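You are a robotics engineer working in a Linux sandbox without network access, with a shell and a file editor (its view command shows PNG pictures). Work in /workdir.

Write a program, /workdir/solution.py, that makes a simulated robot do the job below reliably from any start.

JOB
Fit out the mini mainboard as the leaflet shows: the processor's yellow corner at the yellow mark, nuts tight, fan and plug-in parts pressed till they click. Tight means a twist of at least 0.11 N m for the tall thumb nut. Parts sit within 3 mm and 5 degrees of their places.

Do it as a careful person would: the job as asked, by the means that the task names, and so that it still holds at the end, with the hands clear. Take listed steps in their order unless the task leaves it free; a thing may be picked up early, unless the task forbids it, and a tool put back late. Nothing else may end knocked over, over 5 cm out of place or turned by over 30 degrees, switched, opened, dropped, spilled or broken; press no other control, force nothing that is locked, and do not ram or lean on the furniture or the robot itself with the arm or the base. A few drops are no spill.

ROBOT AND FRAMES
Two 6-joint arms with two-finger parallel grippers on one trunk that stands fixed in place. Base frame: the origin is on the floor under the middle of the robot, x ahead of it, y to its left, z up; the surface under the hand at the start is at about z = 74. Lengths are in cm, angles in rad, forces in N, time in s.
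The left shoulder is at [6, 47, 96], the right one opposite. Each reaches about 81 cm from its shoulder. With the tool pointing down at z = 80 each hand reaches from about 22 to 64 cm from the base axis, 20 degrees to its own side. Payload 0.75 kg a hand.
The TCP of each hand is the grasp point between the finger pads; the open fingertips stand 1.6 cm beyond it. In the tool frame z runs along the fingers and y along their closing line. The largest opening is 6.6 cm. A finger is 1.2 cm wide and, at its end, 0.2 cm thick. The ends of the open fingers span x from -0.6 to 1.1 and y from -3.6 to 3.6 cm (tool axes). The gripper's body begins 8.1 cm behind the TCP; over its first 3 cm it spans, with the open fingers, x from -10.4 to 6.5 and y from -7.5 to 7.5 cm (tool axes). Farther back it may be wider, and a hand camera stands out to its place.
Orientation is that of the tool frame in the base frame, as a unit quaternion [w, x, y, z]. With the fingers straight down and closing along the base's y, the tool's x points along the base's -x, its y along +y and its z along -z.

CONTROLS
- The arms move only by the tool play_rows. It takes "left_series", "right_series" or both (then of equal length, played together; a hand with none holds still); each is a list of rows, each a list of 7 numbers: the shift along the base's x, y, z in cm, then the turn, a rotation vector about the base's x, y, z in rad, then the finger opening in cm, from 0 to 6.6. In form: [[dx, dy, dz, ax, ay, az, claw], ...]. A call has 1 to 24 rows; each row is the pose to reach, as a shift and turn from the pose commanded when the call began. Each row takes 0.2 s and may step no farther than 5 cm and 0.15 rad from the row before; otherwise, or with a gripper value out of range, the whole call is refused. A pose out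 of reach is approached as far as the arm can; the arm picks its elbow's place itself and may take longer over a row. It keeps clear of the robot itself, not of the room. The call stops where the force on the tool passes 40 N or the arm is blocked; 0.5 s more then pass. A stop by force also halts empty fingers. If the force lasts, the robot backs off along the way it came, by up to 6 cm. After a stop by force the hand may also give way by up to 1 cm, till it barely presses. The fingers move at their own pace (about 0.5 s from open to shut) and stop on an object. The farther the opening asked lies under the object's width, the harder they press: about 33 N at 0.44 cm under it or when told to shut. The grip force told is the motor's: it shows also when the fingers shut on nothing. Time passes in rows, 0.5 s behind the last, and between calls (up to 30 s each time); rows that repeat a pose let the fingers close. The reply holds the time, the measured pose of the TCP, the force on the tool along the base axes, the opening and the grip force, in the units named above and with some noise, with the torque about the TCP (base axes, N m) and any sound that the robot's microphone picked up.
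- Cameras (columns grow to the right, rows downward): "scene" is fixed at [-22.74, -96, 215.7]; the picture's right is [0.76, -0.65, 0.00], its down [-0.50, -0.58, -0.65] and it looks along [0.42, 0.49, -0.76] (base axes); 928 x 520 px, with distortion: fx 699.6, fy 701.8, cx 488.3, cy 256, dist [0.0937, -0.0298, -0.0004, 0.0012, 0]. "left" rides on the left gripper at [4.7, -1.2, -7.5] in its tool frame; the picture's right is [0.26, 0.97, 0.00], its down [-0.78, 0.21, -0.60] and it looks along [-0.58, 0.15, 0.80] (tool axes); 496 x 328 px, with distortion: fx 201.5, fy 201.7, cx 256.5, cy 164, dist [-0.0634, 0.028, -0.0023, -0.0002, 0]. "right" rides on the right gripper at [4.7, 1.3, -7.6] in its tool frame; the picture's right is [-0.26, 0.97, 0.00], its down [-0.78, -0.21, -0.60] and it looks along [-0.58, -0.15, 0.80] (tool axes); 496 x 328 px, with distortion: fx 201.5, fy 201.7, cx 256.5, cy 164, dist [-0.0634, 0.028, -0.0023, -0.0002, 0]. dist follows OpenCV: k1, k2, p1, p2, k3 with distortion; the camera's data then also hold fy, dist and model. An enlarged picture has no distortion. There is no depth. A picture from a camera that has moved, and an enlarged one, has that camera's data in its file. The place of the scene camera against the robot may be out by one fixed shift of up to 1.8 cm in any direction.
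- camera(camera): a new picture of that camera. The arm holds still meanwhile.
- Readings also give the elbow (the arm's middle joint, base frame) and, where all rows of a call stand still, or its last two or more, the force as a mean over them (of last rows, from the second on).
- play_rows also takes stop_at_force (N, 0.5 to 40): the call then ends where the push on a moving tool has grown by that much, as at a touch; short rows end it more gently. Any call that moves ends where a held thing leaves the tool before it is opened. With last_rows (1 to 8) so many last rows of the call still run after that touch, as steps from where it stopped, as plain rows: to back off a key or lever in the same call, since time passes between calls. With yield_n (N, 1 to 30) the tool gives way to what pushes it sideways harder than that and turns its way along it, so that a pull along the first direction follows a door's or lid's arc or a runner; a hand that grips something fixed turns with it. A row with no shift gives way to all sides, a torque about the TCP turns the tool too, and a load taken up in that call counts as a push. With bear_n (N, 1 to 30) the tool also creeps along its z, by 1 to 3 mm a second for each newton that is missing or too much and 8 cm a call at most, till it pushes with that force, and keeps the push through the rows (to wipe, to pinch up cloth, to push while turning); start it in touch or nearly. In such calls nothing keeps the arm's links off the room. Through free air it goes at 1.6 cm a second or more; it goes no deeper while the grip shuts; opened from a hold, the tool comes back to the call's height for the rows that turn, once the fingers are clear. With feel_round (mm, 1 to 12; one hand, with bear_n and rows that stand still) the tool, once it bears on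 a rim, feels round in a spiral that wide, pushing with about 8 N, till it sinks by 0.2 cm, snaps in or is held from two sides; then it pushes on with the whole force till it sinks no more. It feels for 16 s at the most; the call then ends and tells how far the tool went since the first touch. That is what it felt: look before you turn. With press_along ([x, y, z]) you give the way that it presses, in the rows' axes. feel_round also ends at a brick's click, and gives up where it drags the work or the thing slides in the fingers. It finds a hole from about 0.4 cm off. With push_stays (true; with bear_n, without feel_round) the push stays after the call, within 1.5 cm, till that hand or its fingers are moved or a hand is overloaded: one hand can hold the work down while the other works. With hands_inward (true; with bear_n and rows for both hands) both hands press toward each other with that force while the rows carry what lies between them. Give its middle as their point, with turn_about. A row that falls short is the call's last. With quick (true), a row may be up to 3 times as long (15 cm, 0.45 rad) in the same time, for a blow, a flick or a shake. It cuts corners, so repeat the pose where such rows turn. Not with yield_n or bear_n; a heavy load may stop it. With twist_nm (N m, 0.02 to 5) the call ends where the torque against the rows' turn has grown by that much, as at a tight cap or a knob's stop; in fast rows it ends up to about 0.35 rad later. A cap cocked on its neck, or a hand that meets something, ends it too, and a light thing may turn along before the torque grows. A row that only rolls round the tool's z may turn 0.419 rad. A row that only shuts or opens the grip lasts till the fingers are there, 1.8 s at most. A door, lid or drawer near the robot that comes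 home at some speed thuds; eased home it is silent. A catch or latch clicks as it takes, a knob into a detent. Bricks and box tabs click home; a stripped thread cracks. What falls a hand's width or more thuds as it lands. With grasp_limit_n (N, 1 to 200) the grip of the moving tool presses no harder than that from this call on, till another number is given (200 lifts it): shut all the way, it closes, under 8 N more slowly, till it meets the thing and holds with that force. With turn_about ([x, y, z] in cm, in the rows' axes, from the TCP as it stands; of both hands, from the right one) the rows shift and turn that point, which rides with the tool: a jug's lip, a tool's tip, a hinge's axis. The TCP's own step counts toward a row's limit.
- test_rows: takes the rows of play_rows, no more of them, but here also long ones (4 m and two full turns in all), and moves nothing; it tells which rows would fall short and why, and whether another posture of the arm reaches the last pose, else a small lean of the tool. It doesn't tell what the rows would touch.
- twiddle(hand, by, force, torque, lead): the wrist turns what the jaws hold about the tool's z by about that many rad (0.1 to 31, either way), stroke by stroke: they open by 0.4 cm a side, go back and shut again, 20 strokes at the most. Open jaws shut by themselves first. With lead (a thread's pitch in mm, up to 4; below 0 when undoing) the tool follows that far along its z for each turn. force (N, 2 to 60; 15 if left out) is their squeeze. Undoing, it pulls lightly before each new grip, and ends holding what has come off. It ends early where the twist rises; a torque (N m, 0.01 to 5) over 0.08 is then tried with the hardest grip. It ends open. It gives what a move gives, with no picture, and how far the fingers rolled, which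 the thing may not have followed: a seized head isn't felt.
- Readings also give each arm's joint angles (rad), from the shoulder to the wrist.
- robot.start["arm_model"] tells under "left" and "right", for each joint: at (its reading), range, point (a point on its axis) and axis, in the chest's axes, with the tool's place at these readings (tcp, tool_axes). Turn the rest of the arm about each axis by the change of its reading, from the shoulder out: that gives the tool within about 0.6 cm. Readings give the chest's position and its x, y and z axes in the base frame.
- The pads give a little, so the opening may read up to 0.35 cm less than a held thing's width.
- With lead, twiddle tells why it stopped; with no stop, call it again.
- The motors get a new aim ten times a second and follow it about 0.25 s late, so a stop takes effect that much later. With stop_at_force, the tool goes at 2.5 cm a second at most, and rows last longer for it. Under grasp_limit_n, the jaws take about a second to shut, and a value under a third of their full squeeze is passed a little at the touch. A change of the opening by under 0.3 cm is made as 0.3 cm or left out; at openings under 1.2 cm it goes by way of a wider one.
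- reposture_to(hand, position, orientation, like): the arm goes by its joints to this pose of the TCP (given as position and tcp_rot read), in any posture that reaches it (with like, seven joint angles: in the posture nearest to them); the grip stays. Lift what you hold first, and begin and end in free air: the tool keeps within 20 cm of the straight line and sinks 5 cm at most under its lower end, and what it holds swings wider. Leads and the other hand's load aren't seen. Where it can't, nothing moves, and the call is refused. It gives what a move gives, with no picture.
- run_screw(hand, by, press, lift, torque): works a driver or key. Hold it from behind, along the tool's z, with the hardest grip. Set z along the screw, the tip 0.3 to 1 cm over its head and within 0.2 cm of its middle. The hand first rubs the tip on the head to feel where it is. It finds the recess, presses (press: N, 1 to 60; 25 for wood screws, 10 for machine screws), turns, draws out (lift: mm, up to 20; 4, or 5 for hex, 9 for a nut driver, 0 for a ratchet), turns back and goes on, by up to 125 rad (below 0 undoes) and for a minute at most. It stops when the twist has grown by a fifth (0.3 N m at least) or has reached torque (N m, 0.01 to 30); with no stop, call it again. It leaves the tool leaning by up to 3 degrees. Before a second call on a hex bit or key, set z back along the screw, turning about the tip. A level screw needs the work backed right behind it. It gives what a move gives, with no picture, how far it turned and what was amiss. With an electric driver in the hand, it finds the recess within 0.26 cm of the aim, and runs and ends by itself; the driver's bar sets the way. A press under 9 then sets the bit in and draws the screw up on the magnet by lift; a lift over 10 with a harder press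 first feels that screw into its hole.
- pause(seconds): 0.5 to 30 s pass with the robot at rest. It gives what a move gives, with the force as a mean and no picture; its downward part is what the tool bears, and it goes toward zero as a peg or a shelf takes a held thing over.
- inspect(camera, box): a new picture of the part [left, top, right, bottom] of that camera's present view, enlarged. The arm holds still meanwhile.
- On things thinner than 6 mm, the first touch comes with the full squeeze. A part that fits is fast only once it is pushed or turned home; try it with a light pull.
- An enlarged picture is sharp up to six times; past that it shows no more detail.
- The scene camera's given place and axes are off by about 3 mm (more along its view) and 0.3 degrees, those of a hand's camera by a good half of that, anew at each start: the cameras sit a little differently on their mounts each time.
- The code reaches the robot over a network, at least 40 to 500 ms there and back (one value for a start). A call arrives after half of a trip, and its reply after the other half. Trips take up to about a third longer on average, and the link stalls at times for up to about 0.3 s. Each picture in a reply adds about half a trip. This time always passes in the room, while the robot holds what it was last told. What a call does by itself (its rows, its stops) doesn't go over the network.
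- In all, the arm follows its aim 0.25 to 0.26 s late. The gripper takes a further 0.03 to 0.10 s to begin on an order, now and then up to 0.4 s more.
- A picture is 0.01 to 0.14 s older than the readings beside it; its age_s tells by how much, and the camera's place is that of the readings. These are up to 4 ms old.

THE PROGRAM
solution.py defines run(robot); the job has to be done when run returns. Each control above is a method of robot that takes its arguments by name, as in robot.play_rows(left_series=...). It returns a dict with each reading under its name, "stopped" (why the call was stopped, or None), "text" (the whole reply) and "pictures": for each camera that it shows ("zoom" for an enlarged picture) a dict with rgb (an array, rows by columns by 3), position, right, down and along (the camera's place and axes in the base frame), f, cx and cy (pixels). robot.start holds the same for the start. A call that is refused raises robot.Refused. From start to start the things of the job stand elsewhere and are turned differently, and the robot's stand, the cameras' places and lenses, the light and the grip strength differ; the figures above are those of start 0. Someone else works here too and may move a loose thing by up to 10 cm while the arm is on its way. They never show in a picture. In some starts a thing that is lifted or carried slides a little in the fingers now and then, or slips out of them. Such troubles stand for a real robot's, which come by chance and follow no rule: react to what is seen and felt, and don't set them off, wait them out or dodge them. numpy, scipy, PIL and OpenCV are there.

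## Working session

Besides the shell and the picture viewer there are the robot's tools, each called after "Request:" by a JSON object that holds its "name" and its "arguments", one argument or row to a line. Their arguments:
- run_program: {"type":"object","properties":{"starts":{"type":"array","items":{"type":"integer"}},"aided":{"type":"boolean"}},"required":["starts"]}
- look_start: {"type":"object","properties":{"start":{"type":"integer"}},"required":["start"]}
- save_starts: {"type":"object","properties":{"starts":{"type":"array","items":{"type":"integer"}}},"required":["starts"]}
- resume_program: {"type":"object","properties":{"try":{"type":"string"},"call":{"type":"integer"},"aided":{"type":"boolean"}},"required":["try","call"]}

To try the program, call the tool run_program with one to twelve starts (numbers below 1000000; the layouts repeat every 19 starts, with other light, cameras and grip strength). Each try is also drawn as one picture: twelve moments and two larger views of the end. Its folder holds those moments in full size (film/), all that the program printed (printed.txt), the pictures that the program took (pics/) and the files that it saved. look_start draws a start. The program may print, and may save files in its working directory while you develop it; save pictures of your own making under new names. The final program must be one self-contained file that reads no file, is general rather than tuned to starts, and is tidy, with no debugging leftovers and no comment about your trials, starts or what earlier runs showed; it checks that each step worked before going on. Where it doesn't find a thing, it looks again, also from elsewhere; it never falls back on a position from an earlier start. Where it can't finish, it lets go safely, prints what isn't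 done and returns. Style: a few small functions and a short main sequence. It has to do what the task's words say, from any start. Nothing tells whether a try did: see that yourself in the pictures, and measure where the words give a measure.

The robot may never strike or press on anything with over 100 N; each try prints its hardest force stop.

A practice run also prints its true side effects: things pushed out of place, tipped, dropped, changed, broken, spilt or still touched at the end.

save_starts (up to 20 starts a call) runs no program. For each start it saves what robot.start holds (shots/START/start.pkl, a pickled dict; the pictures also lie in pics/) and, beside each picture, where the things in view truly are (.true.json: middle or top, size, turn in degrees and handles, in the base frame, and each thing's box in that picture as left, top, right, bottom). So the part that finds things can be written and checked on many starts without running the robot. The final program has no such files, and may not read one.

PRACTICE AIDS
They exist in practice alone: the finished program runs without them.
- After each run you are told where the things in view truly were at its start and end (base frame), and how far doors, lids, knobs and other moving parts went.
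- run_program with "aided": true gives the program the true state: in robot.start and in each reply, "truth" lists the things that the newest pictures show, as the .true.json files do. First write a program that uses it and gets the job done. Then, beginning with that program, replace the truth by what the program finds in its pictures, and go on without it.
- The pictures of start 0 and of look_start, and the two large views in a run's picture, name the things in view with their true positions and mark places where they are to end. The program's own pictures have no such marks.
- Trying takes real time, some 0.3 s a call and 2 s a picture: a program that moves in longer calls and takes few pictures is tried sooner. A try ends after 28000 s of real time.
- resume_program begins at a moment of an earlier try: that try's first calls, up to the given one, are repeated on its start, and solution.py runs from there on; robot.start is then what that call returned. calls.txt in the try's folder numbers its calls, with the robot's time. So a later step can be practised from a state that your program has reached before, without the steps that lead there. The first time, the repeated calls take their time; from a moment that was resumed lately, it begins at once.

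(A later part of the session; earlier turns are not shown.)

```bash
cd /workdir; cat src/9b_seat.py src/9c_main.py; cat devrun.py
```

```text
def close_views(world, hand, solids, seat):
    """Close views of a part, held or on its seat, from both hands. They are set by the board, in the working hand's frame."""
    watcher, wide = world.other(hand), follow_board(world, hand)
    frame = corners(hidden(solids, .4), world.board @ seat)
    if hand.held:
        frame = np.vstack([frame, corners(hidden(solids, .3), hand.pose @ hand.held.T)])
    own, side = sight(world, hand, hand, frame), sight(world, watcher, hand, apply(world.watched @ inv(world.board), frame))
    board, share = register(world, hand, [sight(world, hand, hand, corners(BOARD[:1], world.board)), own], world.board, .12)
    world.board = board if share > .45 else world.board
    side.T = world.board @ inv(register(world, watcher, [wide, side], world.watched, .12)[0]) @ side.T
    for view in (own, side) if hand.held else ():
        view.covers.pop()
    return [own, side]


def misplacement(solids, seat, T):
    """How far a part's foot stands aside of its seat, and how far above or below their places its corners are at most."""
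    points = corners(solids)
    d = apply(inv(seat) @ T, points) - points
    return np.linalg.norm(d[points[:, 2] < .01, :2], axis=1).max(), np.abs(d[:, 2]).max()


def inspect(world, hand, step, height):
    """Measures how high a part stands over its seat. One that is off its seat counts as loose again."""
    views, seat = close_views(world, hand, step.solids, step.T), world.board @ step.T
    T, share = fit(step.solids, shifted(seat, Z * height), np.array([.1, .1, .15, .03, .03, .02]), views,
                   [(BENCH[0], world.board), *world.scene(step)], 5)
    aside, lift = misplacement(step.solids, seat, T)
    wrong_way = step.kind == 'processor' and yellowness(views, T) < .1
    amiss = share < .3 or aside > .25 or lift > PARTS[step.kind].rest + .09 or wrong_way
    if (share > .5 and aside > .45 and step.kind != 'nut') if step.fast else amiss:
        world.mounted.remove(step)
        step.fast = False
        world.loose.append(Thing(step.kind, T))
        raise Setback(f"the {step.kind} doesn't sit on its seat")
    return (inv(seat) @ T)[2, 3]


def outward(hand, T):
    return spin(Z, hand.bearing(T[:3, 3] - WRIST * T[:3, 2])) @ X


def peck(hand, goal, part, short, toe=np.eye(4)):
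    """Lines the held part's toe up over its goal, by the joints that swing it sideways, and dips it with the others.

    It comes down `short` of the goal, since the soft arm slides outward on what it meets. Gives the miss."""
    T, still = goal @ inv(hand.held.T), [0, 3, 5]
    goal, held, out = goal @ toe, hand.held.T @ toe, outward(hand, T)
    across, reach = np.cross(Z, out), min(np.abs(corners(hand.held.solids)[:, :2]).max(), 3) * (part.fold < 24)
    start, end = (hand.joints(shifted(T, Z * (part.rim + up) - out * (short + up / 4.5))) for up in (.45, 0))
    start[still] = end[still]
    above, bias = hand.true(start), np.zeros(2)
    if np.abs(hand.settle(above, .15)).max() > .5:
        raise Setback(f"the {hand.held.kind} didn't get to its place over the seat")
    for again in range(8):
        end[still] = hand.q[still]
        landing = hand.true(end) @ held
        miss = np.array([across @ (landing - goal)[:3, 3], offset(goal, landing)[5]])
        if np.hypot(*miss * (1, reach)) < .035:
            break
        bias -= .4 * miss * bool(again)
        aim = goal @ pose(turn=Z * bias[1]) @ inv(goal) @ shifted(above, across * bias[0])
        hand.play([hand.joints(shifted(aim, (across + Z) * back)) for back in (.6, .6, .48, .36, .24, .12, 0)])
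    start[still] = end[still] = hand.q[still]
    hand.play(list(np.linspace(start, end + (end - start) * (part.rim - part.inside + .2) / .45, 5)[1:]))
    return (hand.pose @ held - goal)[:3, 3]


def tuck(world, hand, step, goal, short):
    """Sets a memory module's far end into the slot and slides it up to the slot's end. Sunk there, it holds the module upright."""
    part, way = PARTS[step.kind], np.sign(goal[:3, 1] @ outward(hand, goal @ inv(hand.held.T)))
    seat, toe, force = inv(world.board) @ goal, pose(Y * way * 6.65), 5 * way * goal[:3, 1] - 6 * Z
    step.toe, held = way * seat[:3, 1], hand.held.T @ toe

    def slanted(T, by):
        return T @ pose(turn=-X * way * by)

    peck(hand, slanted(goal @ toe @ pose(-Y * way * .45), .055) @ inv(toe), part, short, toe)
    hand.go(slanted(goal @ toe @ pose((0, way * .2, .17)), .055) @ inv(held), .12)
    hand.push(force)
    for _ in range(2):
        hand.push(force, slanted(hand.pose @ held, -.018) @ inv(held))
    hand.push(-7 * Z)
    seen = fit_held(world, hand, close_views(world, hand, hand.held.solids, seat))
    aside, lift = misplacement(hand.held.solids, world.board @ seat, hand.pose @ hand.held.T)
    return seen and aside < .2 and lift < part.rest and (hand.pose @ hand.held.T @ toe - world.board @ seat @ toe)[2, 3] < part.inside


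def sunk_in(world, hand, seat, part):
    """Takes a part that seems to have entered farther in, and tells whether it truly is in."""
    if part.free:
        hand.wanted = hand.q
        hand.go(shifted(world.board @ seat @ inv(hand.held.T), Z * part.free), .3)
        miss = (hand.pose @ hand.held.T - world.board @ seat)[:3, 3]
        return miss[2] < (part.free + part.inside) / 2 and np.hypot(*miss[:2]) < .5
    hand.push(-Z * (10 if part.clicks else 5))
    hand.push(-Z * 3)
    seen = fit_held(world, hand, close_views(world, hand, hand.held.solids, seat))
    aside, lift = misplacement(hand.held.solids, world.board @ seat, hand.pose @ hand.held.T)
    return seen and aside < .16 and lift < part.inside + .03


def line_up(world, hand, seat, height, carried):
    """Holds the part over its seat and measures how it lies in the fingers, once more if that has changed much."""
    for _ in range(3):
        before = hand.held.T
        hand.go(shifted(world.board @ seat @ inv(before), Z * height), 1)
        seen = fit_held(world, hand, close_views(world, hand, hand.held.solids, seat), carried)
        if seen and np.linalg.norm((hand.held.T - before)[:3, 3]) < .5:
            break
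        carried = True


def shortfall(attempt):
    return .07 + CHANCE.normal() * min(.02 * attempt, .05)


def insert(world, hand, step, place):
    """Feels the held part into its seat and lets it go there."""
    part, thing, long = PARTS[step.kind], hand.held, step.kind == 'memory'
    seat = step.T @ min(turns(part.fold), key=lambda twin: angle(world.board @ step.T @ twin, place))
    approach(world, hand, shifted(world.board @ seat @ inv(thing.T), Z * (part.rim + 6)))
    hand.heard = False
    for attempt in range(6 if long else 12):
        if attempt % 3 == 0 or long:
            line_up(world, hand, seat, part.rim + 1.1, attempt == 0)
        else:
            follow_board(world, hand)
        goal = shifted(world.board @ seat, CHANCE.normal(size=3) * (1, 1, 0) * min(.01 * attempt, .05))
        if long:
            entered = tuck(world, hand, step, goal, shortfall(attempt))
        else:
            entered = peck(hand, goal, part, shortfall(attempt))[2] < part.inside + .05 * (not part.free)
            entered = entered and sunk_in(world, hand, seat, part)
        if entered:
            let_go(hand, 8 if long else 2)
            world.mounted.append(step)
            step.fast = hand.heard
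            return inspect(world, hand, step, part.rest / 2)
    raise Setback(f"the {step.kind} didn't go in")


def click_in(world, step):
    """Presses on a part with the fingertips, harder and harder, till it clicks."""
    hand, tool = best_press(world, step)
    aside = CHANCE.normal(size=3) * np.ptp(corners(step.solids), axis=0) * (.05, .05, 0) * bool(world.setbacks)
    approach(world, hand, shifted(world.board @ step.T @ tool, Z * 2.5))
    parted = .3 * (step.kind == 'memory')  # a narrow ridge centres itself between the tips
    hand.grip(parted)
    T = world.board @ step.T @ shifted(tool, aside + step.toe)
    hand.settle(shifted(T, Z * (PARTS[step.kind].rest + .5)), .08)
    hand.heard = False
    hand.go(T, .25)
    for force in (10, 17, 22, 26, 30, 33):
        if not hand.heard:
            hand.push(-Z * force, shifted(T, Z * (hand.pose - T)[2, 3]))
    step.fast |= hand.heard
    hand.push(0 * Z)
    hand.grip(5 * parted)
    hand.go(shifted(T, Z * 3.5))
    hand.grip(4)
    height = inspect(world, hand, step, 0)
    if height > (.2 if hand.heard else .1 if step.fast else .05):
        raise Setback(f"the {step.kind} didn't click")


def stroke(hand, poses, squeeze):
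    """Grips the nut, turns it through the poses, lets go and turns back. Gives the twist at the end of the turn."""
    path, slack = list(hand.joints(poses)), .2 if squeeze == FULL_SQUEEZE else .3
    if np.linalg.norm(hand.pose[:3, 3] - poses[0, :3, 3]) > slack:
        hand.settle(poses[0], slack * .65)
    hand.grip(0, squeeze)
    if hand.width < 1.6:
        raise Setback("the nut wasn't gripped")
    hand.play([*path[1:-1:2], path[-1]], quick=True)
    twist = abs(hand.reply[hand.side + '_torque'][2])
    hand.grip(NUT_OPENING)
    hand.play([*path[-2:0:-2], path[0]], quick=True)
    return twist


def screw(world, hand, step, tools, height, turn, squeeze):
    """Turns a nut by so many rad, stroke by stroke. Gives the last twist and the nut's height as it is seen afterwards."""
    sweep = (len(tools) - 1) * 2 * np.pi / 48
    hand.settle(shifted(world.board @ step.T @ tools[0], Z * (height + 1.4)), .15)
    for count in range(int(np.ceil(turn / sweep))):
        if count % (1 if squeeze == FULL_SQUEEZE else 4) == 0 < count:
            follow_board(world, hand)
        height = max(height - sweep * PITCH / 2 / np.pi, 0)
        twist = stroke(hand, shifted(world.board @ step.T @ tools, Z * height), squeeze)
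        step.fast = True
    hand.go(shifted(world.board @ step.T @ tools[0], Z * 3))
    return twist, max(inspect(world, hand, step, height), 0)


def gentle():
    return 13


def tighten(world, step):
    """Runs a nut down with a light grip, which can't drag the board. Then turns it with the hardest one till the fingers slide."""
    hand, tools = best_stroke(world, step)
    approach(world, hand, shifted(world.board @ step.T @ tools[0], Z * 3))
    hand.grip(NUT_OPENING)
    height, squeeze, spare = max(inspect(world, hand, step, .3), 0), gentle(), 0
    for _ in range(9):
        due, before = height / PITCH * 2 * np.pi, height
        if height < .07:
            squeeze = FULL_SQUEEZE
        turn = min(due + 4, 22)
        twist, height = screw(world, hand, step, tools, height, turn, squeeze)
        if squeeze == FULL_SQUEEZE:
            spare = max(spare + turn - due * (not spare), 0)
            if height < .12 and spare > (3 if twist > .125 else 11):
                return
        elif turn > due or before - height < .06:
            squeeze = FULL_SQUEEZE
    raise Setback("the nut didn't go down")
def steps(board):
    """The leaflet's steps: each part with its seat on the board. The studs farthest from the robot come first."""
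    studs = sorted(STUDS, key=lambda stud: -apply(board, np.r_[stud, 0])[0])
    seats = [('processor', SOCKET, 1.5), ('heat sink', (2.6, -6.2), 1.5), ('drive', (-3.6, -6.2), 1.5),
             ('radio', (-7.2, 1.2), 1.6), *(('spacer', stud, 1.36) for stud in studs), ('cooler', SOCKET, 2.1),
             *(('nut', stud, 2.72) for stud in studs), ('fan', SOCKET, 4.89), *(('memory', (x, .8), 1.5) for x in SLOTS)]
    return [Thing(kind, pose((*at, height))) for kind, at, height in seats]


def fit_part(world, step):
    """Brings a part to its seat, by way of stops on the bench if need be, and makes it fast."""
    for _ in range(5):
        if step in world.mounted:
            break
        hand = next((hand for hand in world.hands if hand.held), None)
        if world.thing_lost and not hand:
            survey(world)
        stale = bool(hand) and world.setbacks > 1
        hand = hand or fetch(world, step)
        at_seat, place = Route(world, step).put(hand, stale)
        insert(world, hand, step, place) if at_seat else lay_down(world, hand, place)
    if step not in world.mounted:
        raise Setback(f"the {step.kind} didn't get to its seat")
    if step.kind == 'nut':
        tighten(world, step)
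    elif PARTS[step.kind].clicks:
        click_in(world, step)


def withdraw(world):
    """Frees the fingers of all but a part that they carry, and takes both hands home."""
    for hand in world.hands:
        hand.push(0 * Z)
        if hand.held and abs(hand.width - hand.held.width) > .3:
            hand.held, world.thing_lost = None, True
        if not hand.held:
            hand.grip(hand.width + PLAY)
    for hand in world.hands:
        park(world, hand)
        hand.swing(hand.home)


def persist(world, task, *arguments):
    """Tries a task again after each setback, from a clean state. Tells whether it got done."""
    for world.setbacks in range(8):
        try:
            if world.setbacks:
                withdraw(world)
            if world.board_lost:
                relocate(world)
            task(world, *arguments)
            return True
        except (Setback, world.hands[0].robot.Refused) as setback:
            print('Trying again, because', setback)
    return False


def relocate(world):
    """Finds the board anew with a free hand."""
    hand = next(hand for hand in world.hands if not hand.held)
    parts = [Solid(apply(T, s.corners), s.colour, s.sides) for solids, T in world.parts(np.eye(4)) for s in solids]
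    world.board, world.board_lost = locate_board(hand, parts), False
    hand.swing(hand.home)


def prepare(world):
    world.board = calibrate(world.hands)
    world.due = steps(world.board)


def finish(world):
    """Puts down whatever is still held, and takes the hands away."""
    for hand in world.hands:
        if hand.held:
            lay_down(world, hand, hand.held.origin)
        park(world, hand)


def run(robot):
    world = World(robot)
    if not persist(world, prepare):
        return print("Nothing is done: the board wasn't found.")
    while world.due and persist(world, fit_part, world.due[0]):
        world.due.pop(0)
    persist(world, finish)
    print('Not done: ' + ', '.join(step.kind for step in world.due) if world.due else 'The board is fitted out.')
import traceback as _tb
RESUME = None
STOP_AFTER = None
ONLY = None
MINUTES = 85
ATTEMPTS = 4
RANDOM = False
class D: robot = None; fits = []; plays = []; depth = 0; file = None; world = None; notes = []
def log(*a):
    if D.file is None: D.file = open('log.txt', 'w')
    t = next((l[3].get('time') for l in D.robot.log[::-1] if l[3].get('time') is not None), 0) if D.robot else 0
    print(f'[{D.robot.n} {t:.0f}s]', ' ' * D.depth + ' '.join(map(str, a)), file=D.file, flush=True)
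def brief(o):
    if isinstance(o, Thing): return o.kind
    if isinstance(o, Hand): return o.side
    if isinstance(o, (World, Part, View, Route)): return ''
    if isinstance(o, np.ndarray):
        if o.shape == (4, 4): return f'<{o[0,3]:.2f} {o[1,3]:.2f} {o[2,3]:.2f} y{np.degrees(np.arctan2(o[1,0],o[0,0])):.0f} t{np.degrees(np.arccos(min(abs(o[2,2]),1))):.0f}>'
        return str(o.round(3).tolist()) if o.size < 8 else f'arr{o.shape}'
    if isinstance(o, (tuple, list)): return '(' + ' '.join(filter(None, map(brief, o))) + ')' if len(o) < 7 else ''
    if isinstance(o, (float, np.floating)): return f'{o:.3f}'
    if isinstance(o, Solid): return ''
    return str(o)
def _wrap(name, owner=None, entry=False):
    f = getattr(owner, name) if owner else globals()[name]
    def g(*a, **k):
        args = ' '.join(filter(None, map(brief, a)))
        if entry: log(name, args); D.depth += 1
        try: r = f(*a, **k)
        except Exception as e:
            if not getattr(e, 'told', 0): log('!!', name, type(e).__name__, e); e.told = 1
            raise
        finally: D.depth -= entry
        if not entry: log(name, args, '->', brief(r))
        elif r is not None: log(' =', name, brief(r))
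        return r
    setattr(owner, name, g) if owner else globals().__setitem__(name, g)
for _n in 'calibrate survey hover fetch lay_down insert click_in tighten withdraw relocate review inspect finish sunk_in screw line_up'.split(): _wrap(_n, entry=True)
for _n in 'fit_mount locate_board peck tuck misplacement yellowness best_press let_go travel'.split(): _wrap(_n)
for _n in 'settle',: _wrap(_n, Hand)
for _n in 'put',: _wrap(_n, Route)
_fit, _snap, _play, _push, _grip, _stroke, _persist, _run, _stock = fit, Hand.snap, Hand.play, Hand.push, Hand.grip, stroke, persist, run, take_stock
def _meta(v): return dict(number=v.number, T=v.T.copy(), covers=list(v.covers), f=v.f, centre=v.centre, mean=v.rgb.mean((0, 1)), shape=getattr(v, 'shape', None))
def fit(solids, start, spread, views, scene=(), rounds=4):
    T, share = _fit(solids, start, spread, views, scene, rounds)
    f = _sys._getframe(1); names = []
    while f: names.append(f.f_code.co_name); f = f.f_back
    names = [n for n in names if n not in ('g', '<listcomp>', '<genexpr>')]
    if 'take_stock' not in names and 'board_in' not in names and 'find' not in names:
        kind = next((k for k, s in SHAPES.items() if s is solids), '?')
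        D.fits.append(dict(n=D.robot.n, who=names[:3], kind=kind, solids=solids, start=start, spread=spread, views=[_meta(v) for v in views], scene=list(scene), rounds=rounds, T=T, share=share))
        d = offset(start, T); move = middle(solids, T) - middle(solids, start) if solids else d[:3]
        log(f'fit#{len(D.fits)-1}', names[0], kind, [v.number for v in views], f'share {share:.2f} moved', move.round(2).tolist(), np.degrees(d[3:]).round(1).tolist())
    return T, share
def _snap2(s, *a):
    v = _snap(s, *a); v.number = D.robot.n; return v
def _play2(s, path, quick=False):
    q0, trim = s.q, s.trim; _play(s, path, quick)
    D.plays.append(dict(n=D.robot.n, side=s.side, q0=q0, path=np.array(path[-6:]), trim=trim, aim=inverse(s.side, s.aim), q=s.q, held=s.held and s.held.kind, who=_sys._getframe(1).f_code.co_name))
def _force(s): return np.round(s.reply.get(s.side + '_mean force', s.reply[s.side + '_force']), 1).tolist()
def _push2(s, force, *a):
    T = s.pose; _push(s, force, *a); log('push', brief(force), 'moved', (s.pose - T)[:3, 3].round(2).tolist(), *([(s.pose @ s.held.T - D.world.board)[:3, 3].round(2).tolist(), 'slant', round(np.degrees((s.pose @ s.held.T)[2, 1]), 1)] if s.held else []), 'read', _force(s), 'HEARD' * s.heard)
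def _grip2(s, opening, *a):
    new = opening != s.opening; _grip(s, opening, *a)
    if new and not D.quiet: log('grip', s.side, round(opening, 2), '->', s.width, s.reply[s.side + '_grasp_force'])
D.quiet = False
def stroke(hand, poses, squeeze):
    n = len(D.robot.log); D.quiet = True
    try: return _stroke(hand, poses, squeeze)
    finally:
        D.quiet = False; s = hand.side
        log('stroke', len(poses), squeeze, [(l[3][s + '_width'], l[3][s + '_torque'][2], l[3][s + '_position'][2]) for l in D.robot.log[n:]], 'end miss', (hand.pose - poses[0])[:3, 3].round(2).tolist())
def take_stock(world, views):
    _stock(world, views); log('stock', ' '.join(f'{t.kind}{brief(t.T)}' for t in world.loose))
def persist(world, task, *a):
    D.world = world; dump(world, f'ck{D.robot.n}.pkl'); log('======', task.__name__, *map(brief, a), 'cpu', round(_time.process_time()), _time.strftime('%H:%M:%S'))
    if STOP_AFTER and a and a[0].kind == STOP_AFTER: return False
    if ONLY and a and a[0].kind not in ONLY: return True
    def limited(world, *a):
        if world.setbacks >= ATTEMPTS and a: raise GiveUp()
        return task(world, *a)
    try: return _persist(world, limited, *a)
    except GiveUp:
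        log('GAVE UP', a[0].kind); D.notes.append(a[0].kind); _persist(world, finish)
        for h in world.hands:
            if h.held: h.held = None; h.grip(5); park(world, h)
        return a[0].kind not in ('processor', 'spacer', 'cooler') or skip_stack(world)
class GiveUp(Exception): pass
def skip_stack(world):
    world.due[1:] = [s for s in world.due[1:] if s.kind not in ('cooler', 'nut', 'fan')]; return True
_print = print
def print(*a, **k):
    if not str(a[0]).startswith('Trying again'): _print(*a, **k)
    elif 'file' not in k: D.again = getattr(D, 'again', []) + [str(a[1])[:40]]
D.t0 = _time.time()
Hand.snap, Hand.play, Hand.push, Hand.grip = _snap2, _play2, _push2, _grip2
def _call_hook(name, r):
    if _time.time() - D.t0 > MINUTES * 60: raise TimeoutError('dev budget')
    e = extra(r) if name != 'inspect' else ''
    if 'heard' in e or r.get('stopped'): log('**', _re.sub(r'(left|right) joints allow[^|]*\|? ?', '', e))
def run(robot):
    global World, prepare
    D.robot = robot = Proxy(robot); robot.hook = _call_hook
    try:
        if RESUME:
            import glob
            robot.n = int(_re.search(r'ck(\d+)', RESUME)[1]); world = undump(RESUME, robot)
            while world.due and persist(world, fit_part, world.due[0]): world.due.pop(0)
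            persist(world, finish); print('due', [s.kind for s in world.due])
        else: _run(robot)
    except Exception:
        log(_tb.format_exc()[-1500:]); print(_tb.format_exc()[-200:])
    finally:
        log('END cpu', round(_time.process_time())); print('setbacks', getattr(D, 'again', []), 'gave up', D.notes, 'calls', robot.n, 'min', round((_time.time() - D.t0) / 60)); dump(dict(fits=D.fits, plays=D.plays, log=robot.log, world=D.world), 'rec.pkl')
```

```bash
cd /workdir; cat e40.py; cat ed.py; cat lg.sh; ls runs 2>/dev/null | tail -3; ls -d */ | head -30
```

```text
ONLY=['memory']; MINUTES=13; ATTEMPTS=2
RNG=np.random.default_rng()
def tru(world, seat):
    T=next(l[3]['truth'] for l in D.robot.log[::-1] if l[3].get('truth'))
    P=(world.board@seat)[:3,3]
    m=min((t for t in T if 'memory module' in t['name']),key=lambda t:np.linalg.norm(np.array(t['centre'])[:2]-P[:2]))
    return f"{m['foot_top_z'][0]-74:.1f}/{m['foot_top_z'][1]-74:.1f}/t{m['tilt']}"
def state(seat, T, way):
    d=inv(seat)@T; return f"x{d[0,3]:.2f} y{way*d[1,3]:.2f} z{d[2,3]:.2f} toe{(d@pose(Y*way*6.65))[2,3]:.2f} r{np.degrees(d[0,2]):.1f}"
def insert(world, hand, step, place):
    part, thing = PARTS[step.kind], hand.held
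    seat = step.T @ min(turns(part.fold), key=lambda twin: angle(world.board @ step.T @ twin, place))
    approach(world, hand, shifted(world.board @ seat @ inv(thing.T), Z * (part.rim + 6)))
    for attempt in range(30):
        line_up(world, hand, seat, part.rim + 1.1, attempt == 0)
        hand.heard=False
        h,o,n,fa,hard,rel,op=[RNG.choice(c) for c in ((0,.17),(.05,.2),(0,2),(2,5),(0,1),(2,8),(1.05,1.48))]
        goal=world.board@seat
        way = np.sign(goal[:3, 1] @ outward(hand, goal @ inv(hand.held.T)))
        toe, force = pose(Y * way * 6.65), fa * way * goal[:3, 1] - 6 * Z
        held = hand.held.T @ toe
        slanted=lambda T,by: T @ pose(turn=-X * way * by)
        m=peck(hand, slanted(goal @ toe @ pose(-Y * way * .45), .055) @ inv(toe), part, .07, toe)
        out=[f'h{h} o{o} n{n} f{fa} H{hard} R{rel} W{op} | pk{m[2]:.2f}', tru(world,seat)]
        if m[2]>.27: log('EXP',*out,'missed'); continue
        hand.go(slanted(goal @ toe @ pose((0, way * o, h)), .055) @ inv(held), .12)
        hand.push(force); out.append(tru(world,seat))
        for _ in range(n): hand.push(force, slanted(hand.pose @ held, -.018) @ inv(held))
        hand.push(-7*Z); out.append(tru(world,seat))
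        if hard:
            z0=hand.pose[2,3]; T0=hand.pose
            for f in (12,17,21,25):
                if not hand.heard and z0-hand.pose[2,3]<.6: hand.push(-f*Z, shifted(T0, Z*(hand.pose-T0)[2,3])); last=_force(hand)[2]
            out+=[f'hard {last} dz{hand.pose[2,3]-z0:.2f}', 'CLICK'*hand.heard, tru(world,seat)]
            hand.push(-7*Z)
        fit_held(world, hand, close_views(world, hand, thing.solids, seat))
        out+=['|', state(world.board@seat, hand.pose@thing.T, way)]
        if misplacement(thing.solids, world.board@seat, hand.pose@thing.T)[0]>.3: log('EXP',*out,'aside'); continue
        hand.push(-rel*Z); T=hand.pose@thing.T; P=hand.pose
        hand.grip(op); out+=['| open', tru(world,seat), f'dz{(hand.pose-P)[2,3]:.2f}']
        thing.T=inv(hand.pose)@T
        views=close_views(world, hand, thing.solids, seat); out.append(tru(world,seat))
        T=hand.pose@thing.T
        T,share=fit(thing.solids,T,spread_about(T,T,(.08,.08,.15),(.025,.07,.01)),views,[(BENCH[0], world.board), *world.scene()],5)
        out+=[f's{share:.2f}',state(world.board@seat,T,way)]
        log('EXP',*out)
        hand.grip(0); thing.T=inv(hand.pose)@T
        thing.T=shifted(thing.T, -Y * apply(thing.T, middle(thing.solids))[1])
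        hand.wanted=hand.q
        if (hand.pose@FINGERS@pose(Z*TIP))[2,3]-T[2,3]<1.5:
            hand.grip(1.3); hand.go(shifted(hand.pose,Z*.6),.2); hand.grip(0); thing.T=inv(hand.pose)@T
        hand.go(shifted(hand.pose,Z*1.2),.3)
def sub(f,a,b):
    import glob
    f=glob.glob('/workdir/src/'+f+'*')[0] if '.' not in f else f
    s=open(f).read(); assert s.count(a)==1,(f,a[:60],s.count(a)); open(f,'w').write(s.replace(a,b))
#!/bin/bash
# lg.sh TAG FROM TO : compact log
f=$(ls -d /workdir/runs/*$1 | tail -1)/log.txt
awk -v a=$2 -v b=$3 '{n=substr($1,2)+0; if(n>=a && n<=b) print}' $f | grep -v -E "${4:-register|identify|travel| = review| = hover|yellowness}" | sed -E 's/ [0-9]+s\]/]/; s/, / /g; s/-0\.0([] ])/0\1/g; s/ +/ /g' | cut -c1-170
056_start81
056_start84
056_start87
__pycache__/
pics/
runs/
shots/
src/
src_049/
src_050/
src_055/
src_old/
start0/
tmp/
```

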